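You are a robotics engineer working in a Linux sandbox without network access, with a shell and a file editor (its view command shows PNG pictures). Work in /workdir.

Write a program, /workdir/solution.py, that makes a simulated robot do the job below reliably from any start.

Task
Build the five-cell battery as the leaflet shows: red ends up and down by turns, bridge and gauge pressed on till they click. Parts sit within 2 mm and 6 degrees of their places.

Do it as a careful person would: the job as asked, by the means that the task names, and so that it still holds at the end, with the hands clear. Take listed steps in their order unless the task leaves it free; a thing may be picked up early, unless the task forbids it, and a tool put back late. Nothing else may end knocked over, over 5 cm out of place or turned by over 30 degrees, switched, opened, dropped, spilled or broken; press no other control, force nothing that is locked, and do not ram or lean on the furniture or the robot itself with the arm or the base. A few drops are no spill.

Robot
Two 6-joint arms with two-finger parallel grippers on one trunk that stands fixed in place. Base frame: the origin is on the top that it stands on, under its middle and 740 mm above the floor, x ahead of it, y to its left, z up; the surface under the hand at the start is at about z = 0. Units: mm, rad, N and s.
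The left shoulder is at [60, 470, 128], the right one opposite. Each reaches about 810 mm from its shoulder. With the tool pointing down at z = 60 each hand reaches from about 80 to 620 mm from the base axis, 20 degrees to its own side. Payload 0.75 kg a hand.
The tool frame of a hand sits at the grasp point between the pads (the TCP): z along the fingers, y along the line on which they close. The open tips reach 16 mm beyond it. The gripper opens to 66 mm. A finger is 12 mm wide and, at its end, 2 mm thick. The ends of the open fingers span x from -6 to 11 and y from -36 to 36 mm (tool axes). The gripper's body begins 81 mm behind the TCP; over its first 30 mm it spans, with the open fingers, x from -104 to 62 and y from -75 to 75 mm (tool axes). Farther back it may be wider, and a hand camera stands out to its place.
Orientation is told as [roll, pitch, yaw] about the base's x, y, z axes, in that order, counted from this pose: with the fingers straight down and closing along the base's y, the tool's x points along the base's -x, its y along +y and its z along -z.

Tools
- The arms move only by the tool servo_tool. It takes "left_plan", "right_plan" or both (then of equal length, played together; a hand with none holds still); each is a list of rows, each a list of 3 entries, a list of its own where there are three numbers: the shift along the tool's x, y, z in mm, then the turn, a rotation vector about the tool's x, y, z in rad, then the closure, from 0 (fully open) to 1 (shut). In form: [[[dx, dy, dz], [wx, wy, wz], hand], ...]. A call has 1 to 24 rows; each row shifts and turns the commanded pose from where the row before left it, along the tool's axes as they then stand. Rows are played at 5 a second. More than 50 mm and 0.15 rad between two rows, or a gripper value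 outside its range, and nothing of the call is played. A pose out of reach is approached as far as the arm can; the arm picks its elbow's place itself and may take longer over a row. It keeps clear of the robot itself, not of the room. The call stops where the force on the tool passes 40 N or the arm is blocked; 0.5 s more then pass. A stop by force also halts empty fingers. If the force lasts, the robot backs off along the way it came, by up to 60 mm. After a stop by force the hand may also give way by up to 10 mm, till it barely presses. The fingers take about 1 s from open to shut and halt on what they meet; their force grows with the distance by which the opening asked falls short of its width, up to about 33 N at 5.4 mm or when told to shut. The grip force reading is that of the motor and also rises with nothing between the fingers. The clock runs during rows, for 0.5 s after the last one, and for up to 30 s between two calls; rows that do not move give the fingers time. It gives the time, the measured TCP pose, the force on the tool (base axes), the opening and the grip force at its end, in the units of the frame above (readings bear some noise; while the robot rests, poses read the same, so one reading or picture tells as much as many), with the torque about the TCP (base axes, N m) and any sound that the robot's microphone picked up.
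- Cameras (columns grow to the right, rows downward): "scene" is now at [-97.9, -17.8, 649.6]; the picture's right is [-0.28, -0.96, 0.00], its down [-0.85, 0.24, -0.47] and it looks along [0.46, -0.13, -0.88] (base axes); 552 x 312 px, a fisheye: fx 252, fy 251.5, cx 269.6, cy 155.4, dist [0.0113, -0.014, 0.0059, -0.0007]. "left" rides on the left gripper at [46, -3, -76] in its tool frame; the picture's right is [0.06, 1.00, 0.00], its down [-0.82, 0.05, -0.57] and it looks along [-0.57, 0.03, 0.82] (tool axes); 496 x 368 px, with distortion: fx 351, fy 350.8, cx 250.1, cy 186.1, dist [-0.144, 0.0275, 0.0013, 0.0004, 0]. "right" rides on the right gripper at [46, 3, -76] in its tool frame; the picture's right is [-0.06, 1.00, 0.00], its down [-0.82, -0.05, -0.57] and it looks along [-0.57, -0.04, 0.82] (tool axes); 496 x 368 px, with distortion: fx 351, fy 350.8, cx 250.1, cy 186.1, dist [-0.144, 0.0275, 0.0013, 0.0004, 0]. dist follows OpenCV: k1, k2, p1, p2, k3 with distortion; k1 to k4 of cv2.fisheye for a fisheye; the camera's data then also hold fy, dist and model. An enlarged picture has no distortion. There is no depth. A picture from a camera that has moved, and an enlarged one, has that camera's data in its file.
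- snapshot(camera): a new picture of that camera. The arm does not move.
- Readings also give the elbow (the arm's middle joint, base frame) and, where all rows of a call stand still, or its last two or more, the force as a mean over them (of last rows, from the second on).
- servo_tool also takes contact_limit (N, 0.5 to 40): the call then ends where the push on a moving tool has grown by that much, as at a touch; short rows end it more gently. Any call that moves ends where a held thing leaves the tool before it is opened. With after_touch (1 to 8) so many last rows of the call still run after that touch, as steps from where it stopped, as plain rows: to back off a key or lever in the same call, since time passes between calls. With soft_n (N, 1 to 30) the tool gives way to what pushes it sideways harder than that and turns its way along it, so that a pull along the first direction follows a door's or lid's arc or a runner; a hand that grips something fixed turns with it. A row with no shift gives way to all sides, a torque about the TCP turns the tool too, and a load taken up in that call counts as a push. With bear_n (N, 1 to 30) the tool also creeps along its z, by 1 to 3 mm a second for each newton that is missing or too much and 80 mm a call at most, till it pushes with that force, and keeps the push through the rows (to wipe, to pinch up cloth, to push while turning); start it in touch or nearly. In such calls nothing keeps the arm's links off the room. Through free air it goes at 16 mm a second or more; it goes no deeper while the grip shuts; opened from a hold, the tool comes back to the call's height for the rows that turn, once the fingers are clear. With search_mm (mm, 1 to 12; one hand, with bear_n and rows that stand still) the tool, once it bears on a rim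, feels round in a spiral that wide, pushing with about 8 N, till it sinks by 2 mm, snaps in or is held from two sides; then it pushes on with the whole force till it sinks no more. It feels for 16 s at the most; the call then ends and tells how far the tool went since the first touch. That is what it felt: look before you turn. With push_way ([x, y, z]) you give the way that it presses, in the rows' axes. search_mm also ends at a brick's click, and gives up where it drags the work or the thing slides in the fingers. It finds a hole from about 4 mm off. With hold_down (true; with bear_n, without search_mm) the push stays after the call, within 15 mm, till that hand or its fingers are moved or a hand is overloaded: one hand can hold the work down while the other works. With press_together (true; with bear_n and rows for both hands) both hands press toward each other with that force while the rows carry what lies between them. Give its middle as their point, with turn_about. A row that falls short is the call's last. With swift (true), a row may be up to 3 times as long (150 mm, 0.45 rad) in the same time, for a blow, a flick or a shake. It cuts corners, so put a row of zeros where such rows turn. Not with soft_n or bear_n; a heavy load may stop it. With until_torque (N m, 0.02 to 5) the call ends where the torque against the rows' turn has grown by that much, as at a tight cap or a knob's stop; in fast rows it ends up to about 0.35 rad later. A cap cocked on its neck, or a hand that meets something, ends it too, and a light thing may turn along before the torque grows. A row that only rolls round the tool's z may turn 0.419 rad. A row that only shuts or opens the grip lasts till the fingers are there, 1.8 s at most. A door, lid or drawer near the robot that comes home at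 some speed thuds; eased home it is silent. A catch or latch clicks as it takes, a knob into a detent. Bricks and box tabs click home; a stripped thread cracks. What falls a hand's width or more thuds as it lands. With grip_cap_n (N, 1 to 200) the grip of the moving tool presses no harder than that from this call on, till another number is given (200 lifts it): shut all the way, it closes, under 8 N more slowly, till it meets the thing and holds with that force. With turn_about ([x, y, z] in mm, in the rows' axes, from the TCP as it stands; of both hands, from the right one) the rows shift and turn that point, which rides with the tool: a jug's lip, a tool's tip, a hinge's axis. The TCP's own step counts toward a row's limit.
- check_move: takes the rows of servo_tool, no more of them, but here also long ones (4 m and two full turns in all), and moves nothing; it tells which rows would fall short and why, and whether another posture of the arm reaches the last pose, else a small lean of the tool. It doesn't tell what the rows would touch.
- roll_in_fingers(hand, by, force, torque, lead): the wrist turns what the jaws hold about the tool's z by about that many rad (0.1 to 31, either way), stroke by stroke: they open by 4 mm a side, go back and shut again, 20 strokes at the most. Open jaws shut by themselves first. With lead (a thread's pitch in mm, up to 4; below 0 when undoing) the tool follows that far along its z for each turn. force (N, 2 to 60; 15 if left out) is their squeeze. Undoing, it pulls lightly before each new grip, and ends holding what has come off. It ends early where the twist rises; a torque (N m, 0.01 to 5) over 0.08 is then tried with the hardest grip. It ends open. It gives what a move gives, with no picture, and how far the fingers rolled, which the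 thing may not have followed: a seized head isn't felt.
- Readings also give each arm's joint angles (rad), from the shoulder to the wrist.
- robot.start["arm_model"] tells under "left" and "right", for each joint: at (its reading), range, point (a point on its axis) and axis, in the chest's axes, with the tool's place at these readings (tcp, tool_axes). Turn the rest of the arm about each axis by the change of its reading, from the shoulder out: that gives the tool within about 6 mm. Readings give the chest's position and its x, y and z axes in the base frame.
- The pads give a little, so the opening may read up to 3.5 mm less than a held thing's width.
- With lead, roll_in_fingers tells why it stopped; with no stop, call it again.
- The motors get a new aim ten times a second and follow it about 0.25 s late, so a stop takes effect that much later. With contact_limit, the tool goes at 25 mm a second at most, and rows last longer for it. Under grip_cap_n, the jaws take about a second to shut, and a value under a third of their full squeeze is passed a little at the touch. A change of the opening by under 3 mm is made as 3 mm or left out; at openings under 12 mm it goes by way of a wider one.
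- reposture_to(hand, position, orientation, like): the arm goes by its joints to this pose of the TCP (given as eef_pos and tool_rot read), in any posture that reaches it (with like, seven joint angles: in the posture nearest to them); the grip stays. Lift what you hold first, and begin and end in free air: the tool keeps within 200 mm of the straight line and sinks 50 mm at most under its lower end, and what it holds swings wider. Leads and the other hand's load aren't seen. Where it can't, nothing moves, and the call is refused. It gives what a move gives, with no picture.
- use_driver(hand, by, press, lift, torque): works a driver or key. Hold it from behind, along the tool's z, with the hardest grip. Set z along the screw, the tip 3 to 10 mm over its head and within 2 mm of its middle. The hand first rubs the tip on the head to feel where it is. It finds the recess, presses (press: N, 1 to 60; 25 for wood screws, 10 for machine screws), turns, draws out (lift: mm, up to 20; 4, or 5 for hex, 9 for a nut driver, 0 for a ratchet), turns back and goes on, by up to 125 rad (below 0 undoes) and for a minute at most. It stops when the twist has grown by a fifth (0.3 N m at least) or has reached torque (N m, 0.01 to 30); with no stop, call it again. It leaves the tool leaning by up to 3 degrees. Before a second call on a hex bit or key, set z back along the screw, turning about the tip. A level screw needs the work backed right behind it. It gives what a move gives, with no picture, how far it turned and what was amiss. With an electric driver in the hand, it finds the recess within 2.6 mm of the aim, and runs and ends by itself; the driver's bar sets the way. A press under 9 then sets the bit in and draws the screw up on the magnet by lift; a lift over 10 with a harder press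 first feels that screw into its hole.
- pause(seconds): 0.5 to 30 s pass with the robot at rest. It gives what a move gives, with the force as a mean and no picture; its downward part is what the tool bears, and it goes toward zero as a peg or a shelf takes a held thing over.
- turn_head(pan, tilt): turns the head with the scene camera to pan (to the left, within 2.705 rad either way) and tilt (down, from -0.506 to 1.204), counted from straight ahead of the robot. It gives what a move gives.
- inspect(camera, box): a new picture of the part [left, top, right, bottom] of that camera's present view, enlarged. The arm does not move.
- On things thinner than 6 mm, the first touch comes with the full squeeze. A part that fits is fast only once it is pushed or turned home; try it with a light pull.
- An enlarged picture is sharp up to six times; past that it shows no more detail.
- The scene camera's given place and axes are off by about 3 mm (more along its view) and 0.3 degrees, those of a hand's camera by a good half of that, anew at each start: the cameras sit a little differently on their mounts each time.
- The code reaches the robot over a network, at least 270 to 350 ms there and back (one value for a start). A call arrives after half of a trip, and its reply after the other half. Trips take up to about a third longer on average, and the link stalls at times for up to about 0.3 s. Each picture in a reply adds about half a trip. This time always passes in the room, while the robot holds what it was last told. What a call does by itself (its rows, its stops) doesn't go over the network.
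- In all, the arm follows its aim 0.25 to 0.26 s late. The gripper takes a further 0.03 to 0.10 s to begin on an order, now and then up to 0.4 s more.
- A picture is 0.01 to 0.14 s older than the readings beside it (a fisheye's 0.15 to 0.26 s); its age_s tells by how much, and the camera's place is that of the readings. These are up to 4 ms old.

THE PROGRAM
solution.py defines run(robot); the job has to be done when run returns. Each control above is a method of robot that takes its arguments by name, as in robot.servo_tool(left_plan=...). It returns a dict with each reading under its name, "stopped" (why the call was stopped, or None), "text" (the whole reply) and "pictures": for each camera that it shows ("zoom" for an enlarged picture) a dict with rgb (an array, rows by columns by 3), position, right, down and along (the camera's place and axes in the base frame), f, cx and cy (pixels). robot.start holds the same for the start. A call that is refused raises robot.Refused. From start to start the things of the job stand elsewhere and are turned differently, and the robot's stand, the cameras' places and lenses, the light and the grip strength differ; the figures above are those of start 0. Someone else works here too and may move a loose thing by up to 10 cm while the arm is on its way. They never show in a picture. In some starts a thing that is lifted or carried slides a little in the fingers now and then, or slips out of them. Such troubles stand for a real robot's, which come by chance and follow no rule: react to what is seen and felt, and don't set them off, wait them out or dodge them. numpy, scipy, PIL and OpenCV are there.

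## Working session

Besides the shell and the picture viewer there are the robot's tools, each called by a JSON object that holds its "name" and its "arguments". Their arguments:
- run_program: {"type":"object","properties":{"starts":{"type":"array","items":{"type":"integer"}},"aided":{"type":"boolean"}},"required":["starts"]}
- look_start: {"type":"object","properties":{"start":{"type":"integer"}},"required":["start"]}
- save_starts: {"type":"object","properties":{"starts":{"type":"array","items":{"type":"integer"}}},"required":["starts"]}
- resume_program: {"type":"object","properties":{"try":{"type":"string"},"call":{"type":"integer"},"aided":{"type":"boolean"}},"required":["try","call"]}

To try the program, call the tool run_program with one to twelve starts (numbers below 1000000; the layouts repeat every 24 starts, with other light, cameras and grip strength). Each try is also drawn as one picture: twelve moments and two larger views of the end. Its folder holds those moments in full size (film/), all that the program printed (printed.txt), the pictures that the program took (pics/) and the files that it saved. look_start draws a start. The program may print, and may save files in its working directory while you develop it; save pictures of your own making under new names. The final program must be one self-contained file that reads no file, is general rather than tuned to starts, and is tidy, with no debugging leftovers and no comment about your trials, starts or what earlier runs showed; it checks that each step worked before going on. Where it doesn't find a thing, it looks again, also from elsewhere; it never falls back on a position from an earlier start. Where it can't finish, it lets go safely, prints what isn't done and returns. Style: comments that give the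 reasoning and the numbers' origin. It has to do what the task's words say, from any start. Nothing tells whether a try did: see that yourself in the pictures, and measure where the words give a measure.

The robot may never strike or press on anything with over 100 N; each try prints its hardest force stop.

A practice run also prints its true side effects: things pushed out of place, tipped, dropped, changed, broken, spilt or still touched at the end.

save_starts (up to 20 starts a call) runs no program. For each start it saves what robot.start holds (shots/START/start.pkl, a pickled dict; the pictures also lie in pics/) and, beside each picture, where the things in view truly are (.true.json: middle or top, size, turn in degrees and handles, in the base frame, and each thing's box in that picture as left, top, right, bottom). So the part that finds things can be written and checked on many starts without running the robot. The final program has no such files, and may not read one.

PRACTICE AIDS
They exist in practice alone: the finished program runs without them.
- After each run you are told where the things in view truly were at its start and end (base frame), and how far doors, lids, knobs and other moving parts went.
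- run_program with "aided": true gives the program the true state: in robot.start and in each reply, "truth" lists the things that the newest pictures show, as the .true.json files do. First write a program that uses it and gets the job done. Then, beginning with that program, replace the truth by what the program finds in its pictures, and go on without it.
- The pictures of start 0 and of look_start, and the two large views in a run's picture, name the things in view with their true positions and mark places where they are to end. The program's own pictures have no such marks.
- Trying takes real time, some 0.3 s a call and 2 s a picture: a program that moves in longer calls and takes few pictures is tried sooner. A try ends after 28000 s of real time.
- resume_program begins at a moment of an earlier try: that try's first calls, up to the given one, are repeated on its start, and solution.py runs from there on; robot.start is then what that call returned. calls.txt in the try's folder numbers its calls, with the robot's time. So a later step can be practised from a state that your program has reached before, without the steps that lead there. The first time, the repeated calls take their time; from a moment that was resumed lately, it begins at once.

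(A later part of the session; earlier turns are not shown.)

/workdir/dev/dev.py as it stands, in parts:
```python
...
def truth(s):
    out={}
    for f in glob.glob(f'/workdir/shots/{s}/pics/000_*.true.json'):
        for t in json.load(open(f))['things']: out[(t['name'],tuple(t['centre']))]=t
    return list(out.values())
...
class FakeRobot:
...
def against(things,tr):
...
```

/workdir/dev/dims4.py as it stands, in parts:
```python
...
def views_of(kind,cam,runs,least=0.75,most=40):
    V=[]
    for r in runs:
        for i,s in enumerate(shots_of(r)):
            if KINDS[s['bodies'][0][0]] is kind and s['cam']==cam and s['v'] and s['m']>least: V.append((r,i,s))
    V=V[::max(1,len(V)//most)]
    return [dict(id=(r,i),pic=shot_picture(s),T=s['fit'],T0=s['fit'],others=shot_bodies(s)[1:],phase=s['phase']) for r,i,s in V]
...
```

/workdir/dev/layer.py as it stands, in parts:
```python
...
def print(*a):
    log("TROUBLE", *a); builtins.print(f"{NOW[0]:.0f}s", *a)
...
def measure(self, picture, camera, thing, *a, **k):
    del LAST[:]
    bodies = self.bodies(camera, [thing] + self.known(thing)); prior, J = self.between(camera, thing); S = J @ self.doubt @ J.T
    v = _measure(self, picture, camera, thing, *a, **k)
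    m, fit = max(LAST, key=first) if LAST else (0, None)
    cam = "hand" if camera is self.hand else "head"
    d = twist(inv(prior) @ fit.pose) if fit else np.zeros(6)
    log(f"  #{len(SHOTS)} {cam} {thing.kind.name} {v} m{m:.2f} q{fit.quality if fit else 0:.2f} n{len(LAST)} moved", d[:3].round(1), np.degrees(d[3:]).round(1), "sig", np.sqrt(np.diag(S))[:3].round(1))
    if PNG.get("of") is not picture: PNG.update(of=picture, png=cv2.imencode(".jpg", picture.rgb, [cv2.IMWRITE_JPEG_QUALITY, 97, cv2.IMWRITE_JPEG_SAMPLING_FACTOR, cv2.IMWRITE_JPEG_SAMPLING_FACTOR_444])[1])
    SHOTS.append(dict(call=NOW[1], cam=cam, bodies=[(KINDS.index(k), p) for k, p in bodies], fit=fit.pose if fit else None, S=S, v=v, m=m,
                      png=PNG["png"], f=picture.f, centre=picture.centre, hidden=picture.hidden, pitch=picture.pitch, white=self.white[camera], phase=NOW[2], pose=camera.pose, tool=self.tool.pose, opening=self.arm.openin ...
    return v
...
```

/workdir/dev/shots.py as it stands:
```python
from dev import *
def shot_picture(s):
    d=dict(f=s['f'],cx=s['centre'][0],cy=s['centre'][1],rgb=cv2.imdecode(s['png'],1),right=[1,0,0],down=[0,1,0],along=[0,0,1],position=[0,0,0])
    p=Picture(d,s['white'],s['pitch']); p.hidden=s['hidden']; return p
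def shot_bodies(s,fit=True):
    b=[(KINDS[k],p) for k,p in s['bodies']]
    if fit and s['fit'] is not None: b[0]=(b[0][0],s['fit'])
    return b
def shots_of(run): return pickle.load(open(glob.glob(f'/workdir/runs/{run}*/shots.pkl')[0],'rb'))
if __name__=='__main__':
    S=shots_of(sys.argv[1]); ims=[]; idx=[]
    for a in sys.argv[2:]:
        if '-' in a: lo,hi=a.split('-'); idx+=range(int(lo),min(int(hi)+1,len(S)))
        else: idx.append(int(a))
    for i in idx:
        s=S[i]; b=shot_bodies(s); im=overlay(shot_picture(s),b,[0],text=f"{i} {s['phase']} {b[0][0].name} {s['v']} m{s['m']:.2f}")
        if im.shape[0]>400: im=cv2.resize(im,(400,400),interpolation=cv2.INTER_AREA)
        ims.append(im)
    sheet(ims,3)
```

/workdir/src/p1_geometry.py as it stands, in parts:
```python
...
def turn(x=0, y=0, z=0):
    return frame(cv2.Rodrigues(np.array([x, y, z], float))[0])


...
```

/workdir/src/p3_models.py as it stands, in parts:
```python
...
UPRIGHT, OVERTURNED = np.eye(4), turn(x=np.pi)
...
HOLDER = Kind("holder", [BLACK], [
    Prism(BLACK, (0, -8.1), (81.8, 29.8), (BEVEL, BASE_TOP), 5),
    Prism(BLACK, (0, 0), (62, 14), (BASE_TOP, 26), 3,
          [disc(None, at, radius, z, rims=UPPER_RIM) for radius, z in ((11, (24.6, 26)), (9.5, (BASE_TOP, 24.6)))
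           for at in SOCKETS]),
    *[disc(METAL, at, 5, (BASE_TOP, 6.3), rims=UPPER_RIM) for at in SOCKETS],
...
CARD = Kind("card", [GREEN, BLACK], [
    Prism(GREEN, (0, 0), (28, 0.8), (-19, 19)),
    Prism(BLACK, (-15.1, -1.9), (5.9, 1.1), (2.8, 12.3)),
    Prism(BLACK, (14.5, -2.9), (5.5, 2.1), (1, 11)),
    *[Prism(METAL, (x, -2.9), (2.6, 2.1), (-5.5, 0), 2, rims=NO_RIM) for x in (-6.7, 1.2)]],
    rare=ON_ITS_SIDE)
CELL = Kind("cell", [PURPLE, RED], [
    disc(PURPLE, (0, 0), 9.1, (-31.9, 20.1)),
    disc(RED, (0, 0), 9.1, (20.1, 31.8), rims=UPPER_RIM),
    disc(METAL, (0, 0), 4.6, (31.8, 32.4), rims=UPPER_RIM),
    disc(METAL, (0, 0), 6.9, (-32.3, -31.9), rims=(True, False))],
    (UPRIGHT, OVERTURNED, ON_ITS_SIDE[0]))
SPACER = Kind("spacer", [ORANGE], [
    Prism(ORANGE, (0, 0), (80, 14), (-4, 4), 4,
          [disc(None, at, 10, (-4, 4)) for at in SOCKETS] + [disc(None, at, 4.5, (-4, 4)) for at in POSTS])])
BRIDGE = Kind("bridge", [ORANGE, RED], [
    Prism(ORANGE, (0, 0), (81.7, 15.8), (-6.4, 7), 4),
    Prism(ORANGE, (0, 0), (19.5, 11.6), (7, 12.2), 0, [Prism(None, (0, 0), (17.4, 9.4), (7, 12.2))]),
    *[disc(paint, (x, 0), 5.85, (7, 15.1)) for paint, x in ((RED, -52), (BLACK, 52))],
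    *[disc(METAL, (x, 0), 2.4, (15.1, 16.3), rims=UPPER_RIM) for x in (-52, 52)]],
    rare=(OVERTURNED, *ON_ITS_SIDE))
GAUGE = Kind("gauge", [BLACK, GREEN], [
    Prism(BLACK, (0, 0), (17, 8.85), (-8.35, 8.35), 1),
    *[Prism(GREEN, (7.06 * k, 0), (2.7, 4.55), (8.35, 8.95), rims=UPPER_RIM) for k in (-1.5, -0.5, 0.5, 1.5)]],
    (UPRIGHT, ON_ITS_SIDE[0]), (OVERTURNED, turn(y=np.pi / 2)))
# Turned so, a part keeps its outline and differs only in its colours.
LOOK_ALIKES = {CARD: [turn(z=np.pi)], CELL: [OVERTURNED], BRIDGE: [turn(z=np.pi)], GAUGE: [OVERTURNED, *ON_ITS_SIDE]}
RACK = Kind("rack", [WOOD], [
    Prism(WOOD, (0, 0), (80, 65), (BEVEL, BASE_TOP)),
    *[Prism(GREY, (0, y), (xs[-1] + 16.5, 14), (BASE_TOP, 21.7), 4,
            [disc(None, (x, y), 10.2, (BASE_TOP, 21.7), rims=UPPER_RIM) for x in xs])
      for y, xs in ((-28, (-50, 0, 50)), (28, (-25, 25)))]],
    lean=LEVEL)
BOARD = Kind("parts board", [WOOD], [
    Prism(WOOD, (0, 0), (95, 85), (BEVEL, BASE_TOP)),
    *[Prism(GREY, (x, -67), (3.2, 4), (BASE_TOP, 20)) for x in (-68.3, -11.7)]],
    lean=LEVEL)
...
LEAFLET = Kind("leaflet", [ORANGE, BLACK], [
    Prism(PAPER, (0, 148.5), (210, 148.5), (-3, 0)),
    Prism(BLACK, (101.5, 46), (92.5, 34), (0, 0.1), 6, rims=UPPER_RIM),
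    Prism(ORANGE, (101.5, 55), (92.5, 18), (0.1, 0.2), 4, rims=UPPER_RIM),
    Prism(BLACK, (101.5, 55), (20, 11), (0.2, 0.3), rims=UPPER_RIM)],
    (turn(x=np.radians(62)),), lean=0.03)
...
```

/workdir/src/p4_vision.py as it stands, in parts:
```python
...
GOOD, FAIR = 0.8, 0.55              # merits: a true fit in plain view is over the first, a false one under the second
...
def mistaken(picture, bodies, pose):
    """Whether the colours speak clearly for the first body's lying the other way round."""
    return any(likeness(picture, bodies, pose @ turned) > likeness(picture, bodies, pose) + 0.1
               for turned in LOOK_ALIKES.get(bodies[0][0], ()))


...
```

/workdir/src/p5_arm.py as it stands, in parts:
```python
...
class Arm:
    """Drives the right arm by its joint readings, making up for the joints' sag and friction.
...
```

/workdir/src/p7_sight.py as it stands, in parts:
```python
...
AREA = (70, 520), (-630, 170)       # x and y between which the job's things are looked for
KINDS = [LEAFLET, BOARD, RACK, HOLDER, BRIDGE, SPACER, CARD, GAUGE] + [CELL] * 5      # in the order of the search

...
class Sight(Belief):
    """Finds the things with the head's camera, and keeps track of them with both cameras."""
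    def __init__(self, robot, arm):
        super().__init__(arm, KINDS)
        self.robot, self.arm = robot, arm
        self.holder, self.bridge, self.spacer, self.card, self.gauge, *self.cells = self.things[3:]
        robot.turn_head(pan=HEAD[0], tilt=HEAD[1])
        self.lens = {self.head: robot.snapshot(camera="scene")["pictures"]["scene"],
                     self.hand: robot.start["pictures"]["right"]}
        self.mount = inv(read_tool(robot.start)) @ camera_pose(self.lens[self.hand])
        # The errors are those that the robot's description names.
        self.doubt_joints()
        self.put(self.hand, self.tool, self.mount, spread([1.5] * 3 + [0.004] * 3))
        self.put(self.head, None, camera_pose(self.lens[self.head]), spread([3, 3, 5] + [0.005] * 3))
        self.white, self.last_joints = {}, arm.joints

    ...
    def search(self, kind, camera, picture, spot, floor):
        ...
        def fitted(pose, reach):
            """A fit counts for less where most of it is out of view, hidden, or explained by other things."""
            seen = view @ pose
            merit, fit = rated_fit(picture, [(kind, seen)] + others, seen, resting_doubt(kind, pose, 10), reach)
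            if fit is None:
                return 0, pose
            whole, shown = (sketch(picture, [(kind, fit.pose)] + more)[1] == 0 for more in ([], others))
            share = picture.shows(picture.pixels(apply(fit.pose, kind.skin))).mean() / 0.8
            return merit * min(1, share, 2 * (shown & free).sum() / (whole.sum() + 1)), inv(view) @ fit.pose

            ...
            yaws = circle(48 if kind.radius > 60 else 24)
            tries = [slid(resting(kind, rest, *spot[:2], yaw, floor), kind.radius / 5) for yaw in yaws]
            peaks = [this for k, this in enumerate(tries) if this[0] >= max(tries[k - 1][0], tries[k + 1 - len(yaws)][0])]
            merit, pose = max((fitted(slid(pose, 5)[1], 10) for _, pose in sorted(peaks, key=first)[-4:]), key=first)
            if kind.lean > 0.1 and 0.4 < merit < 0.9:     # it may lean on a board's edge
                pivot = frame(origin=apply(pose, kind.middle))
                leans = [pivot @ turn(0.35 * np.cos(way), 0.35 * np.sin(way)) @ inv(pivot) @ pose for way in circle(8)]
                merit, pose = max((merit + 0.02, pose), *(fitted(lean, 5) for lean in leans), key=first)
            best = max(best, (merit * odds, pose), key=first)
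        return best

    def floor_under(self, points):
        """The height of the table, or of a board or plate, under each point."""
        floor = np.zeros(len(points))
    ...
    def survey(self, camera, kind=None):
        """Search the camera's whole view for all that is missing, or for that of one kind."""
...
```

View /workdir/tmp/a.png

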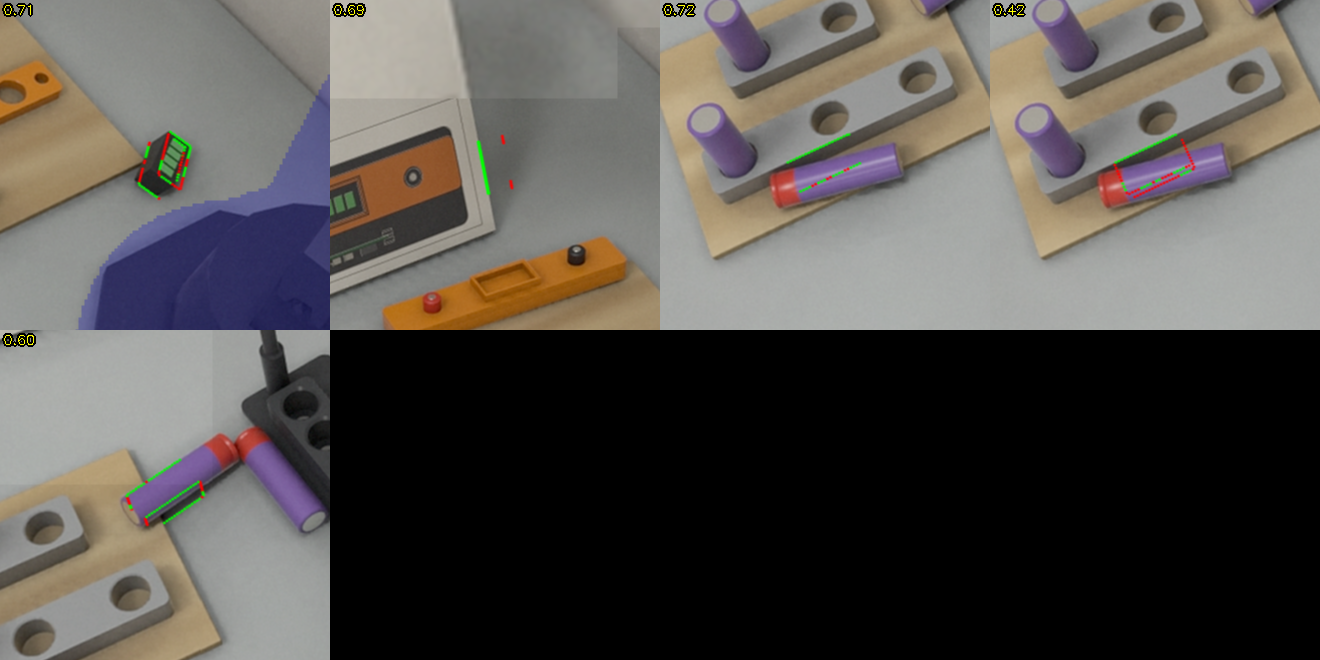

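```bash
cd /workdir; cat > dev/ed.py <<'E'
def sub(f,a,b,n=1):
    f=[x for x in __import__('glob').glob(f'/workdir/src/p{f}_*.py')][0] if isinstance(f,int) else f
    s=open(f).read(); assert s.count(a)>=1,(f,a); assert n==0 or s.count(a)==n,(f,a,s.count(a)); open(f,'w').write(s.replace(a,b))
def between(f,a,b,new):
    f=[x for x in __import__('glob').glob(f'/workdir/src/p{f}_*.py')][0] if isinstance(f,int) else f
    s=open(f).read(); i=s.index(a); j=s.index(b,i) if b else len(s); open(f,'w').write(s[:i]+new+s[j:])
E
cd dev; python - <<'E'
from ed import *
sub(7,"KINDS = [LEAFLET, BOARD, RACK, HOLDER, BRIDGE, SPACER, CARD, GAUGE] + [CELL] * 5      # in the order of the search",
      "KINDS = [LEAFLET, BOARD, RACK, HOLDER, BRIDGE, SPACER, *[CELL] * 5, CARD, GAUGE]       # in the order of the search")
sub(7,"self.holder, self.bridge, self.spacer, self.card, self.gauge, *self.cells = self.things[3:]","self.holder, self.bridge = self.things[3:5]")
sub(7,"min(1, share, 2 * (shown & free).sum() / (whole.sum() + 1))","min(1, share, (shown & free).sum() / (0.65 * whole.sum() + 1))")
sub(7,'''            best = max(best, (merit * odds, pose), key=first)
        return best
''','''            best = max(best, (merit * odds, pose), key=first)
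        if best[0] > FAIR and mistaken(picture, [(kind, view @ best[1])] + others, view @ best[1]):
            return max((fitted(best[1] @ turned, 5) for turned in LOOK_ALIKES[kind]), key=first)
        return best
''')
sub(3,"(OVERTURNED, turn(y=np.pi / 2)))","(turn(x=np.pi / 4), OVERTURNED, turn(y=np.pi / 2)))")
s=open('shots.py').read()
s=s.replace("b=[(KINDS[k],p) for k,p in s['bodies']]","b=[(KD(k),p) for k,p in s['bodies']]").replace("def shot_picture","OLD=[LEAFLET,BOARD,RACK,HOLDER,BRIDGE,SPACER,CARD,GAUGE,CELL]\ndef KD(k): return OLD[k] if isinstance(k,int) else [x for x in KINDS if x.name==k][0]\ndef shot_picture")
open('shots.py','w').write(s)
sub('/workdir/dev/layer.py',"bodies=[(KINDS.index(k), p)","bodies=[(k.name, p)")
sub('/workdir/dev/dims4.py',"KINDS[s['bodies'][0][0]]","KD(s['bodies'][0][0])")
E
cat > surv.py <<'E'
from dev import *
_s=Sight.search; M=[]
def search(self,kind,*a):
    m,p=_s(self,kind,*a); M.append((kind.name,m)); return m,p
Sight.search=search
for n in map(int,sys.argv[1:]):
    t0=time.time(); r=FakeRobot(n); S=Sight(r,Arm(r)); del M[:]; S.survey(S.head)
    import re
    out=against(S.things,truth(n)).split(') '); bad=[]
    for o in out:
        v=[abs(int(x)) for x in re.findall(r'-?\d+',o)]
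        if 'MISS' in o or (len(v)==5 and (max(v[:3])>10 or v[3]>8 or v[4]>7)): bad.append(o)
    print(n,f'{time.time()-t0:.0f}s',bad,' '.join(f'{k[:4]}{m:.2f}' for k,m in M if m<.85 and m>.4),flush=True)
E
export OMP_NUM_THREADS=1 OPENBLAS_NUM_THREADS=1; (python surv.py $(seq 0 11) > /tmp/s1.txt &  python surv.py $(seq 12 23) > /tmp/s2.txt; wait); cat /tmp/s1.txt /tmp/s2.txt | cut -c1-230
```

```text
0 26s [] part0.84 rack0.78 rack0.78 rack0.78 cell0.69 cell0.66 card0.71
1 24s [] leaf0.74 part0.80 part0.44 part0.44 rack0.83 cell0.74 cell0.69
2 28s [] leaf0.78 leaf0.58 leaf0.79 part0.78 part0.41 rack0.80 cell0.68 cell0.70 card0.83
3 31s [] leaf0.65 leaf0.58 part0.74 part0.45 part0.42 rack0.64 rack0.64 rack0.64 rack0.65 rack0.65 hold0.83 cell0.84 cell0.70 cell0.69 card0.83
4 22s [] leaf0.75 leaf0.56 rack0.83 cell0.70 card0.84
5 24s ['cell(-4,4,-0 y0 t-11'] leaf0.84 part0.78 rack0.73 rack0.72 cell0.82 cell0.68
6 24s ['cell(3,4,3 y15 t-6'] leaf0.77 leaf0.51 leaf0.83 part0.82 rack0.77 rack0.77 rack0.77 cell0.72 cell0.81 card0.83
7 22s [] leaf0.79 leaf0.49 part0.72 part0.41 rack0.78 rack0.77 hold0.81 cell0.70 cell0.66 gaug0.82
8 34s [] leaf0.76 leaf0.83 part0.84 rack0.83 cell0.79 cell0.68 cell0.79 cell0.68 cell0.77 cell0.80 card0.83 gaug0.53
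9 24s [] leaf0.69 rack0.81 cell0.81 cell0.68 card0.84
10 27s [] leaf0.75 leaf0.48 rack0.85 cell0.80 cell0.70 card0.83
11 29s ['cell(-1,2,-0 y-9 t-1'] rack0.79 rack0.79 rack0.79 cell0.77 cell0.84 cell0.70 cell0.79 card0.82 gaug0.83
12 29s [] leaf0.77 rack0.79 rack0.79 rack0.79 cell0.72 cell0.70 card0.83
13 35s [] leaf0.83 part0.74 rack0.76 rack0.75 cell0.84 cell0.70 cell0.74 card0.83
14 27s [] leaf0.79 leaf0.83 rack0.75 rack0.75 cell0.78 cell0.70 card0.85
15 22s [] leaf0.76 part0.44 cell0.70 cell0.69 card0.84 gaug0.48
16 31s [] rack0.72 rack0.72 rack0.73 rack0.72 cell0.79 cell0.83 cell0.79 cell0.85 cell0.69 cell0.79 card0.84
17 28s [] part0.84 rack0.84 cell0.85 cell0.69 cell0.71 cell0.67 cell0.70 cell0.68 cell0.75 card0.85
18 23s [] part0.83 rack0.78 rack0.78 rack0.78 rack0.78 rack0.78 cell0.79 cell0.68 card0.82
19 21s [] part0.78 part0.43 part0.76 rack0.78 rack0.77 hold0.85 cell0.79 cell0.69
20 30s ['cell(-3,-2,-0 y0 t-14'] leaf0.82 part0.77 part0.44 cell0.77 cell0.81 cell0.71 card0.83 gaug0.41 gaug0.43
21 36s ['cell(-4,1,-0 y0 t-12'] leaf0.67 leaf0.51 leaf0.55 leaf0.84 part0.80 rack0.81 cell0.85 cell0.71 cell0.69
22 28s [] part0.81 rack0.81 cell0.84 cell0.69 cell0.69 cell0.79 cell0.79 card0.80
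23 26s ['cell(-0,-3,-0 y0 t-12', 'cell(0,-2,-0 y0 t-11'] part0.81 rack0.83 cell0.83 cell0.78 cell0.70 gaug0.41 gaug0.45
```

```bash
cd /workdir; ls; wc -l src/*.py dev/layer.py; cat mk.sh; cat dev/layer.py
```

```text
bak
dev
mk.sh
mont.py
pics
runs
shots
solution.py
src
start0
survey
tmp
   94 src/p1_geometry.py
  118 src/p2_shapes.py
   72 src/p3_models.py
  267 src/p4_vision.py
  177 src/p5_arm.py
  102 src/p6_filter.py
  239 src/p7_sight.py
  161 src/p8_plan.py
  432 src/p9_job.py
   95 dev/layer.py
 1757 total
#!/bin/bash
# mk.sh [stop_at] [resume state] [experiment file]
cd /workdir
{ cat src/p*.py; echo; echo "DEV_PATIENCE=${PAT:-7}; STOP_AT=${1:-99}; RESUME='${2}'; TRACED=[n for n in ('calibrate','pick','put_down','insert','release','carry_out','press','withdraw','take_stock','set_aside','verify') if hasattr(Job,n)]"
  if [ -n "$3" ]; then cat $3; else printf 'def EXPERIMENT(job):\n    job.build()\n'; fi
  cat dev/layer.py; } > solution.py
python -c "import ast;ast.parse(open('/workdir/solution.py').read())"; python -m pyflakes solution.py 2>/dev/null


# ================= development layer =================
import pickle, time, traceback, os, builtins
np.set_printoptions(precision=2, suppress=True, linewidth=200)
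LOG = open("log.txt", "w"); SHOTS = []; T0 = time.time(); NOW = [0., 0, ""]
def log(*a):
    builtins.print(f"{NOW[0]:.0f}s c{NOW[1]}", *[f"{x:.2f}" if isinstance(x, float) else x for x in a], file=LOG, flush=True)
def print(*a):
    log("TROUBLE", *a); builtins.print(f"{NOW[0]:.0f}s", *a)
class Proxy:
    def __init__(s, robot): s.r = robot; s.start = robot.start
    def __getattr__(s, name):
        def call(**k):
            r = getattr(s.r, name)(**k); NOW[1] += 1; NOW[0] = r.get("time") or NOW[0]
            extra = [l for l in r["text"].split("\n") if not l.startswith(("time", "left_", "right_", "chest", "head", "right joints", "taken", "left joints", "stops so far")) and "of its own" not in l]
            if extra and name != "check_move": log("TEXT", name, extra)
            return r
        return call
_rated = rated_fit; LAST = []
def rated_fit(picture, bodies, start, doubt, widest):
    m, fit = _rated(picture, bodies, start, doubt, widest); LAST.append((m, fit)); return m, fit
_measure = Sight.measure; PNG = {}
def measure(self, picture, camera, thing, *a, **k):
    del LAST[:]
    bodies = self.bodies(camera, [thing] + self.known(thing)); prior, J = self.between(camera, thing); S = J @ self.doubt @ J.T
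    v = _measure(self, picture, camera, thing, *a, **k)
    m, fit = max(LAST, key=first) if LAST else (0, None)
    cam = "hand" if camera is self.hand else "head"
    d = twist(inv(prior) @ fit.pose) if fit else np.zeros(6)
    log(f"  #{len(SHOTS)} {cam} {thing.kind.name} {v} m{m:.2f} q{fit.quality if fit else 0:.2f} n{len(LAST)} moved", d[:3].round(1), np.degrees(d[3:]).round(1), "sig", np.sqrt(np.diag(S))[:3].round(1))
    if PNG.get("of") is not picture: PNG.update(of=picture, png=cv2.imencode(".jpg", picture.rgb, [cv2.IMWRITE_JPEG_QUALITY, 97, cv2.IMWRITE_JPEG_SAMPLING_FACTOR, cv2.IMWRITE_JPEG_SAMPLING_FACTOR_444])[1])
    SHOTS.append(dict(call=NOW[1], cam=cam, bodies=[(k.name, p) for k, p in bodies], fit=fit.pose if fit else None, S=S, v=v, m=m,
                      png=PNG["png"], f=picture.f, centre=picture.centre, hidden=picture.hidden, pitch=picture.pitch, white=self.white[camera], phase=NOW[2], pose=camera.pose, tool=self.tool.pose, opening=self.arm.opening))
    return v
Sight.measure = measure
def describe(x):
    if isinstance(x, Node): return x.kind.name + (f"@{x.pose[:3, 3].round()} up{x.pose[:3, 2].round(2)}" if x.found else "")
    if isinstance(x, Step): return x.name
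    if isinstance(x, Move): return f"cost {x.cost:.1f} skew {x.skew} w{x.grip.width} at {apply(x.grip.pose, (2.5, 0, 16)).round()} dir {x.grip.pose[:3, 2].round(2)}"
    if isinstance(x, Kind): return x.name
    if isinstance(x, np.ndarray) and x.shape == (4, 4): return f"@{x[:3, 3].round()} up{x[:3, 2].round(2)}"
    return ""
def traced(cls, name, show=None):
    f = getattr(cls, name)
    def g(self, *a, **k):
        NOW[2] = name
        log("DO", name, *map(describe, a))
        return f(self, *a, **k)
    setattr(cls, name, g)
for name in TRACED: traced(Job, name)
_follow = Arm.follow
def follow(self, rows, *a, **k):
    try: _follow(self, rows, *a, **k)
    finally:
        e = tool_pose(self.joints)[:3, 3] - tool_pose(rows[-1])[:3, 3]
        log(f"    follow n{len(rows)} at", tool_pose(self.joints)[:3, 3].round(), "err", e.round(1), "dq", ((self.joints - rows[-1]) * 1e3).round().astype(int), "F", self.force, "w", self.opening)
Arm.follow = follow
_take = Arm.take
def take(self, reply): _take(self, reply); self.force = reply["right_wrist_force"]
Arm.take = take
Job.note = lambda self, *a: log("NOTE", *a)
class Saver(pickle.Pickler):
    def persistent_id(s, o):
        if isinstance(o, Proxy): return "robot"
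        if isinstance(o, Kind): return ("kind", KINDS.index(o))
        if isinstance(o, type) and o.__name__ in ("Job", "Arm", "Sight", "Node", "Tool"): return ("class", o.__name__)
class Loader(pickle.Unpickler):
    def persistent_load(s, p): return s.robot if p == "robot" else KINDS[p[1]] if p[0] == "kind" else globals()[p[1]]
def save_state(job, tag):
    Saver(open(f"state_{tag}.pkl", "wb")).dump((NOW[1], job)); log("STATE", tag, "after call", NOW[1])
def load_state(robot, path):
    l = Loader(open(path, "rb")); l.robot = robot; NOW[1], job = l.load(); return job
_carry = Job.carry_out
def carry_out(self, stage):
    k = [i for i, s in enumerate(STEPS) if s is stage][0]
    save_state(self, f"c{NOW[1]}")
    if k == STOP_AT: raise SystemExit
    log("offsets deg", np.degrees(self.tool.offsets), "mount", twist(inv(self.sight.mount) @ self.sight.hand.local)[:3])
    return _carry(self, stage)
Job.carry_out = carry_out
_withdraw = Job.withdraw
def withdraw(self): save_state(self, f"c{NOW[1]}"); return _withdraw(self)
Job.withdraw = withdraw
PATIENCE = min(PATIENCE, DEV_PATIENCE)
_run = run
def run(robot):
    robot = Proxy(robot)
    try:
        if RESUME: EXPERIMENT(load_state(robot, RESUME))
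        else: _run(robot)
    except SystemExit: pass
    except Exception: log(traceback.format_exc()); builtins.print(traceback.format_exc()[-300:])
    log("END real", time.time() - T0, "cpu", time.process_time())
    pickle.dump(SHOTS, open("shots.pkl", "wb"))
```

```bash
cd /workdir; cat src/p9*.py
```

```text
# ---------------------------------------------------------------- the job

# The leaflet's steps: each part's pose in the holder (the gauge's in the bridge), how deep it goes in,
# and how well it has to be aimed: to about a third of what the chamfers catch.
Step = namedtuple("Step", "name kind seat depth aim clicks", defaults=[False])
STEPS = [Step("the card", CARD, shift(0, -28, 25), 18.6, 0.5),
         *[Step(f"a cell, red end up, in socket {k + 1}", CELL, shift(*SOCKETS[k], 38.6), 19.7, 0.7) for k in (0, 2, 4)],
         *[Step(f"a cell, red end down, in socket {k + 1}", CELL, shift(*SOCKETS[k], 38.6) @ OVERTURNED, 19.7, 0.7) for k in (1, 3)],
         Step("the spacer", SPACER, shift(z=52.3), 28.7, 0.7),
         Step("the bridge", BRIDGE, shift(z=78.6), 6, 0.6, clicks=True),
         Step("the gauge", GAUGE, shift(z=15.7), 5.2, 0.45, clicks=True)]
SAFE = 25                           # the room that is kept on long moves
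ABOVE_ALL = 140                     # a height of the TCP at which the fingers clear the finished battery
PARK = shift(300, -480, 260) @ DOWN                 # from here the arm hides nothing from the head's camera
TOUCH, PRESS = 6, 31                # N: just over the joints' friction, and the most that a push fit takes
NUDGES = [(0, 0)] * 3 + [(0, 1), (0, -1), (1, 0), (-1, 0)]      # a part that stands on a rim is tried here
PATIENCE = 30                       # setbacks in all


class Job:
    def __init__(self, robot):
        self.arm = Arm(robot)
        if robot.start["left_eef_pos"][1] < 300:        # the left hand would be in the way, and in the view
            robot.reposture_to(hand="left", position=[330, 430, 260], orientation=[0, 0, 0], like=[0, 0, 0, 1.6, 0, 1.6, 0])
        self.sight = Sight(robot, self.arm)
        self.tool, self.holder = self.sight.tool, self.sight.holder
        self.held, self.calibrated = None, False
        self.fast = {}              # by step: the parts that have clicked home, and those locked in under them
        self.setbacks = 0           # since the last step that was finished
        self.dice = np.random.default_rng(0)

    # ------------------------------------------------------------ moving

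    def obstacles(self, *left_out):
        return ([(thing.kind, thing.pose) for thing in self.sight.known(self.held, *left_out)]
                + [(kind, np.eye(4)) for kind in FIXTURES])

    def straight(self, tool, pace=0.2, **options):
        """Move the true tool along a line to this pose."""
        start = self.tool.pose
        move = twist(inv(start) @ tool)
        way = joints_for(np.array([start @ step(share * move) for share in np.linspace(0, 1, 8)]))
        self.arm.follow(paced(way - self.tool.offsets, pace), **options)

    def travel(self, tool, opening=None):
        """Swing over to this pose by the joints, in an arch as low as the things in between allow."""
        start, goal = self.tool.joints, joints_for(tool)
        load = apply(self.held.local, self.held.kind.skin) if self.held else np.zeros((0, 3))
        obstacles, widest = self.obstacles(), max(self.arm.opening, opening or 0)
        arches = []
        for height, drawn_in in product((0, 0.1, 0.2, 0.35, 0.5), (0, 0.3)):
            way = arch(start, goal, height, drawn_in, 12 + int(3 * stride(start, goal)))
            gaps = np.array([clearance(joints, widest, obstacles, SAFE, load) for joints in way])
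            gone = np.cumsum([0] + [48 * stride(a, b) for a, b in zip(way, way[1:])])
            wanted = np.minimum(SAFE, np.minimum(gaps[0] + gone / 6, gaps[-1] + (gone[-1] - gone) / 6))
            arches.append(((gaps - wanted).min(), gaps.min() - min(0, gaps[0]), way))
            if arches[-1][0] > -2:
                break
        _, gap, way = max(arches, key=first)
        if gap < -2:
            raise Trouble("there is no free way for the hand")
        self.arm.follow(paced(way - self.tool.offsets, 0.75), opening)

    def home_in(self, tool, within, tries, point=(0, 0, 0)):
        """Correct the tool till this point of it is where it should be, sideways above all. The joints stick, so that takes some tries."""
        for _ in range(tries):
            if np.linalg.norm((apply(self.tool.pose, point) - apply(tool, point)) * (1, 1, 0.3)) < within:
                break
            self.straight(tool)

    def lower(self, tool, height, force):
        """Go down toward a pose, from this height over it and past it, till the tool pushes with this force or a catch clicks.

        The force reading bears the joints' friction, so it is averaged with what the arm tells as a spring of 3 N/mm.
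        """
        clicks = self.arm.clicks
        for aim in np.arange(height - 2.5, -force / 3 - 6, -2.5):
            self.straight(lifted(tool, aim), 0.1, free=False)
            push = (self.arm.push + 3 * (self.tool.pose[2, 3] - tool[2, 3] - aim)) / 2
            if push > force or self.arm.push > PRESS or self.arm.clicks > clicks:
                break

    def ease(self):
        """Take the push off the tool, so that it does not jump when the fingers open."""
        self.straight(self.tool.pose, free=False)

    def withdraw(self):
        """Get out from between the things, and out of the head camera's view."""
        if not self.held and self.arm.closure == 1:
            self.arm.grip(min(WIDE, self.arm.opening + 7))
        if self.tool.pose[2, 3] < ABOVE_ALL:
            self.straight(lifted(self.tool.pose, 35) if self.held else self.tool.pose @ shift(z=-30), 0.3, free=False)
            self.straight(lifted(self.tool.pose, max(0, ABOVE_ALL - self.tool.pose[2, 3])), 0.5)
        self.travel(PARK)

    # ------------------------------------------------------------ looking

    def look(self, *things, head=True):
        """Measure things with the hand's camera and the head's: True for those in place, False if gone, else None."""
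        things = list(dict.fromkeys(things))
        verdicts = {thing: set() for thing in things}
        for camera in [self.sight.head] * head + [self.sight.hand]:
            picture = self.sight.photograph(camera, np.vstack([thing.skin for thing in things]))
            for thing in things if picture else ():
                verdicts[thing].add(self.sight.measure(picture, camera, thing))
        return {thing: max(seen - {None}, default=None) for thing, seen in verdicts.items()}

    def confirm(self, part):
        """Measure a loose part from close by. If it is not there as it was, it may at least still be in view."""
        if not self.look(part, head=False)[part]:
            part.local = None
            self.sight.survey(self.sight.hand)
            raise Trouble(f"the {part.kind.name} is not where it was")

    def viewpoint(self, point, distance, roll):
        """A pose that has the hand's camera looking at a point, with plenty of room and the wrist rolled about so."""
        obstacles, poses = self.obstacles(), []
        for yaw, pitch in product(circle(16), (0, 0.3)):
            # The camera is 46 mm beside the TCP and 76 mm behind it; at a slant of 1 in 2 it sees past the fingers.
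            pose = shift(*point) @ turn(z=yaw) @ turn(y=pitch) @ DOWN @ shift(distance / 2 - 46, 0, 76 - distance)
            joints = joints_for(pose)
            if spare_turn(joints).min() > 0:
                poses.append((abs(joints[5] - roll) - clearance(joints, WIDE, obstacles, 45) / 10, pose))
        return min(poses, key=first, default=(0, PARK))[1]

    def calibrate(self):
        """Look at the holder from three sides, which shows the errors of the joints and of the cameras."""
        self.calibrated = False
        self.sight.doubt_joints()
        for roll in (0, -1.3, 1.3):
            self.travel(self.viewpoint(apply(self.holder.pose, (0, 0, 20)), 215, roll))
            if self.sight.check(self.holder) is False or not self.look(self.holder, *self.built(), head=False)[self.holder]:
                raise Trouble("the holder is not where it was")
        self.calibrated = True

    def seek(self, kind):
        """The things of this kind that are not built in yet; if none is known, the bench is searched from all sides."""
        def spare():
            return [thing for thing in self.sight.known(*self.built()) if thing.kind is kind]

        for spot in grid((170, 370), (-520, 80), 200):
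            if spare():
                break
            self.travel(self.viewpoint(spot, 300, 0), None if self.held else WIDE)
            self.sight.survey(self.sight.head)
            self.sight.survey(self.sight.hand)
        if not spare():
            raise Trouble(f"the {kind.name} cannot be found")
        return spare()

    def take_stock(self):
        """Look the whole bench over: check what is known, and search for what is missing, first in its own place."""
        sight = self.sight
        for thing in sight.things:
            if thing.found and thing is not self.held and thing not in self.fast.values():
                sight.nudged(thing, 0.5 if thing.parent else 3)
                sight.check(thing)
        if self.calibrated:
            sight.survey(sight.head, HOLDER)
        for stage in STEPS if self.calibrated and self.holder.found else ():
            lost = [thing for thing in sight.things if thing.kind is stage.kind and thing.local is None]
            if lost and not self.seated(stage):
                self.presume(lost[0], stage, 1)
                if not (sight.check(lost[0]) and self.seated(stage)):
                    lost[0].local = None
            if not self.done(stage):
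                break
        sight.survey(sight.head)
        self.seek(HOLDER)

    # ------------------------------------------------------------ what is done

    def base(self, stage):
        return self.sight.bridge if stage.kind is GAUGE else self.holder

    def presume(self, part, stage, within):
        """Take a part to be in this step's place, within so many mm."""
        self.sight.put(part, self.base(stage), stage.seat, spread(within * np.array([1, 1, 1, 0.03, 0.03, 0.03])))

    def seated(self, stage):
        """The part that is in this step's place, if any. One that has missed it is off by more than is allowed here."""
        if stage.name in self.fast:
            return self.fast[stage.name]
        for part in self.sight.known(self.held) if self.base(stage).found else ():
            for turned in SYMMETRIES[part.kind] if part.kind is stage.kind else ():
                error = twist(inv(self.base(stage).pose @ stage.seat @ turned) @ part.pose)
                if np.hypot(*error[:2]) < 3.5 and abs(error[2]) < 2.5 + stage.depth / 6 and np.linalg.norm(error[3:]) < 0.22:
                    return part
        return None

    def done(self, stage):
        return stage.name in self.fast or (not stage.clicks and self.seated(stage) is not None)

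    def built(self):
        return [self.seated(stage) for stage in STEPS if self.done(stage)]

    def clicked(self, stage, part):
        self.fast.update({step.name: self.seated(step) for step in STEPS if self.done(step)}, **{stage.name: part})

    # ------------------------------------------------------------ handling

    def reluctance(self, tool):
        """A pose near the base has to be allowed, if possible with 6 mm to spare. After setbacks, other grips get their turn."""
        cost = self.dice.uniform(0, max(0, self.setbacks - 1))
        if off_limits(tool, 20) == 20:
            return cost
        inward = SHOULDER[:2] - tool[:2, 3]
        for margin, more in ((6, 0), (1, 4)):
            joints = joints_for(shift(*inward * margin / np.hypot(*inward)) @ tool)
            if self.arm.reaches(tool_pose(joints - self.tool.offsets)):
                return cost + more
        return np.inf

    def plan(self, part, stage):
        """The next move for a part toward this step's place; with no step, toward any free spot."""
        goal = stage and self.base(stage).pose @ stage.seat
        held = Grip(inv(part.local), self.arm.load) if part is self.held else None
        return best_move(part.kind, part.pose, goal, self.obstacles(part), self.reluctance, held)

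    def choose(self, stage):
        """The part for this step, and its first move. One that has fallen onto the holder goes first."""
        def rank(part):
            return HOLDER.distance(apply(inv(self.holder.pose), part.skin)).min() > 8, round(-part.pose[2, 2] * stage.seat[2, 2])

        for _, parts in groupby(sorted(self.seek(stage.kind), key=rank), rank):
            part, move = min(((part, self.plan(part, stage)) for part in parts), key=lambda choice: choice[1].cost)
            if move.grip:
                return part, move
        raise Trouble(f"no grip reaches the {stage.kind.name}")

    def pick(self, part, move):
        sight, grip = self.sight, move.grip
        width = grip.width + 18 * abs(move.skew)

        def tool_at(back):
            return skewed(part.pose, move.skew) @ grip.pose @ shift(z=-back)

        def opening():
            """As much room between the fingers and the part as they have on their far sides."""
            joints, obstacles = joints_for(tool_at(0)), self.obstacles(part)
            return width + 2 * max((8, 6, 4, 2.5), key=lambda gap: min(gap, clearance(joints, width + 2 * gap, obstacles, 10)))

        self.travel(tool_at(BACK_OFF), max(opening(), 14))
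        sight.nudged(part, 2.5)
        self.confirm(part)
        if np.isinf(tightness(tool_at(0), grip.width, self.obstacles(part))):
            raise Trouble(f"the {part.kind.name} has to be gripped in another way")
        self.straight(tool_at(18), opening=opening())
        self.confirm(part)
        self.home_in(tool_at(18), 1, 3)
        try:
            self.straight(tool_at(0), 0.1, contact_limit=12)
            self.home_in(tool_at(0), 1.3, 1)
        except Halted:      # the tips may have touched the top that the part lies on
            if np.linalg.norm(self.tool.pose[:3, 3] - tool_at(0)[:3, 3]) > 3.5:
                raise
        self.arm.grip(0)
        if not grip.width - 4 < self.arm.opening < width + 2:
            raise Trouble(f"the fingers missed the {part.kind.name}")
        self.held, self.arm.load = part, grip.width
        part.local = part.local @ inv(part.pose) @ skewed(part.pose, move.skew)
        sight.hand_over(part, self.tool)
        # The pads centre the part and turn it square to them. Then they give by 1 mm; less means that it is wedged askew.
        askew = max(0, self.arm.opening + 0.7 - grip.width) / 8
        sight.loosen(part, spread([1, 3, 1, 0.06 + askew, 0.03 + askew, 0.1 + askew], grip.pose @ shift(z=12)))
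        local, jacobian = sight.between(self.tool, part)
        square = [1, 3, 5]
        sight.observe((adjoint(inv(grip.pose)) @ jacobian)[square], -twist(local @ grip.pose)[square],
                      np.diag([0.5, 0.02 + askew, 0.02 + askew + abs(move.skew) / 3]) ** 2)
        self.straight(lifted(self.tool.pose, 35), 0.3, free=False)

    def look_at_load(self, slide, *others):
        """Measure the held part, which may have slid between the pads by about so many mm, and what it is to go on."""
        self.sight.nudged(self.held, slide)
        seen = self.look(*others, self.held)
        if others and seen[others[0]] is False:
            raise Trouble(f"the {others[0].kind.name} is not where it was")
        return seen[self.held]

    def release(self):
        self.ease()
        part, width = self.held, self.arm.load
        self.held = self.arm.load = None
        self.sight.hand_over(part, None)
        self.arm.grip(max(width + 7, 13))
        self.straight(self.tool.pose @ shift(z=-BACK_OFF), 0.3, free=False)

    def put_down(self, target):
        part = self.held
        self.travel(lifted(target, 35) @ inv(part.local))
        height = 6 if self.look_at_load(2) else 35
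        self.straight(lifted(target, height) @ inv(part.local))
        self.lower(target @ inv(part.local), height, TOUCH - 1)
        self.release()
        self.sight.nudged(part, 3)
        self.sight.settle(part)
        self.confirm(part)

    def set_aside(self):
        move = self.plan(self.held, None)
        if not move.grip:
            raise Trouble(f"the {self.held.kind.name} cannot be put down as it is held")
        self.put_down(move.target)

    def insert(self, stage, target):
        """Aim the held part from just over its place and feel it in; where it stands on the rim, look again and aim anew."""
        part, base = self.held, self.base(stage)
        seat, clicks = inv(base.pose) @ target, self.arm.clicks
        nose = apply(inv(seat), (*seat[:2, 3], apply(seat, part.kind.corners)[:, 2].min()))

        def tool_at(height, aside=(0, 0)):
            return lifted(base.pose @ shift(*aside) @ seat, height) @ inv(part.local)

        def height():
            return part.pose[2, 3] - (base.pose @ seat)[2, 3]

        def level():
            return np.linalg.norm(twist(inv(base.pose @ seat) @ part.pose)[3:]) < 0.1

        def look(slide):
            if not self.look_at_load(slide, base, self.holder) and slide > 1:
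                self.set_aside()
                raise Trouble(f"the {part.kind.name} did not show in the fingers")
            if np.isinf(strain(tool_at(0)) + tightness(tool_at(0), self.arm.load, self.obstacles())):
                raise Trouble(f"the {part.kind.name} has shifted too far in the fingers")

        self.travel(tool_at(stage.depth + 28))
        look(2)
        for aside in NUDGES:
            self.straight(tool_at(stage.depth + 7), free=False)
            self.sight.nudged(self.holder, 0.5)
            look(0.5)
            self.home_in(tool_at(stage.depth + 2.5, aside), stage.aim, 8, apply(part.local, nose))
            self.note("aim", apply(inv(base.pose @ seat) @ part.pose, nose) - nose)
            self.lower(tool_at(0, aside), stage.depth + 2.5, TOUCH)
            self.note("height", height(), apply(inv(base.pose @ seat) @ part.pose, nose) - nose)
            if stage.clicks and self.arm.clicks == clicks and height() < 0.75 * stage.depth:
                self.lower(tool_at(0), height(), PRESS)
            if self.arm.clicks > clicks or (not stage.clicks and height() < stage.depth / 2):
                break
            self.sight.nudged(self.holder, 1)
            look(1)
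            self.note("height after look", height(), apply(inv(base.pose @ seat) @ part.pose, nose) - nose)
            if level() and height() < stage.depth / 2:
                break
            if level() and -min(4.5, stage.depth / 4) < height() - stage.depth < 4.5:
                self.sight.touches(part, height() - stage.depth + 0.4)      # on the rim, or a little down its chamfer
                self.note("on the rim", apply(inv(base.pose @ seat) @ part.pose, nose) - nose)
        else:
            raise Trouble(f"{stage.name} does not go in")
        if stage.clicks and self.arm.clicks > clicks:
            self.clicked(stage, part)
        self.release()
        self.verify(stage, part)

    def press(self, stage):
        """Press a part that lies in its place home, with the tips of the shut fingers."""
        part, clicks = self.seated(stage), self.arm.clicks
        top = part.kind.prisms[0].z[1]
        tips = np.array([shift(z=top) @ turn(z=yaw) @ DOWN @ shift(-PAD[0], 0, -PAD[1]) for yaw in (0, np.pi)])
        tip = tips[strain(part.pose @ tips).argmin()]
        self.travel(lifted(part.pose @ tip, 25), 0)
        if not self.look(part, self.holder)[part]:
            raise Trouble(f"{stage.name} is not where it was")
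        self.home_in(lifted(part.pose @ tip, 8), 1, 4)
        self.lower(part.pose @ tip, 8, PRESS)
        if self.arm.clicks > clicks:
            self.clicked(stage, part)
        self.straight(lifted(self.tool.pose, BACK_OFF), 0.3, free=False)
        self.arm.grip(30)
        if not self.done(stage):
            raise Trouble(f"{stage.name} did not click")
        self.verify(stage, part)

    def verify(self, stage, part):
        """See that the part is in its place, and that those before it still are."""
        self.presume(part, stage, 1.5)
        self.sight.nudged(self.holder, 1)
        loose = [thing for thing in self.built() if thing not in self.fast.values()]
        seen = self.look(self.holder, self.base(stage), *loose, part)
        self.note("seat error", twist(inv(self.base(stage).pose @ stage.seat) @ part.pose))
        if not seen[part] or self.seated(stage) is not part or False in map(seen.get, loose):
            raise Trouble(f"not all is in its place after {stage.name}")
        self.presume(part, stage, 0.3)

    def note(self, *what):
        pass

    def carry_out(self, stage):
        for _ in range(5):          # the longest way has three stopovers and a press
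            if self.held and self.held.kind is not stage.kind:
                self.set_aside()
            if self.seated(stage) and self.setbacks % 3 < 2:      # what does not click is taken out now and then
                self.press(stage)
            else:
                if not self.held:
                    self.pick(*self.choose(stage))
                move = self.plan(self.held, stage)
                if move.final:
                    self.insert(stage, move.target)
                elif move.grip:
                    self.put_down(move.target)
                else:
                    self.set_aside()
            if self.done(stage):
                self.setbacks = 0
                return
        raise Trouble(f"{stage.name} does not get to its place")

    def build(self):
        """Work through the steps. After any trouble, stand back, take stock and go on from what is really there."""
        for attempt in range(PATIENCE):
            try:
                if attempt:
                    self.withdraw()
                self.take_stock()
                if not self.calibrated or (self.setbacks % 4 == 3 and not self.held):
                    self.calibrate()
                for stage in STEPS:
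                    if not self.done(stage):
                        self.carry_out(stage)
                self.withdraw()
                return
            except Trouble as trouble:
                print(f"Taking stock anew: {trouble}.")
                self.setbacks += 1
                if isinstance(trouble, Dropped):
                    self.held.local = self.held = self.arm.load = None


def run(robot):
    Job(robot).build()
```

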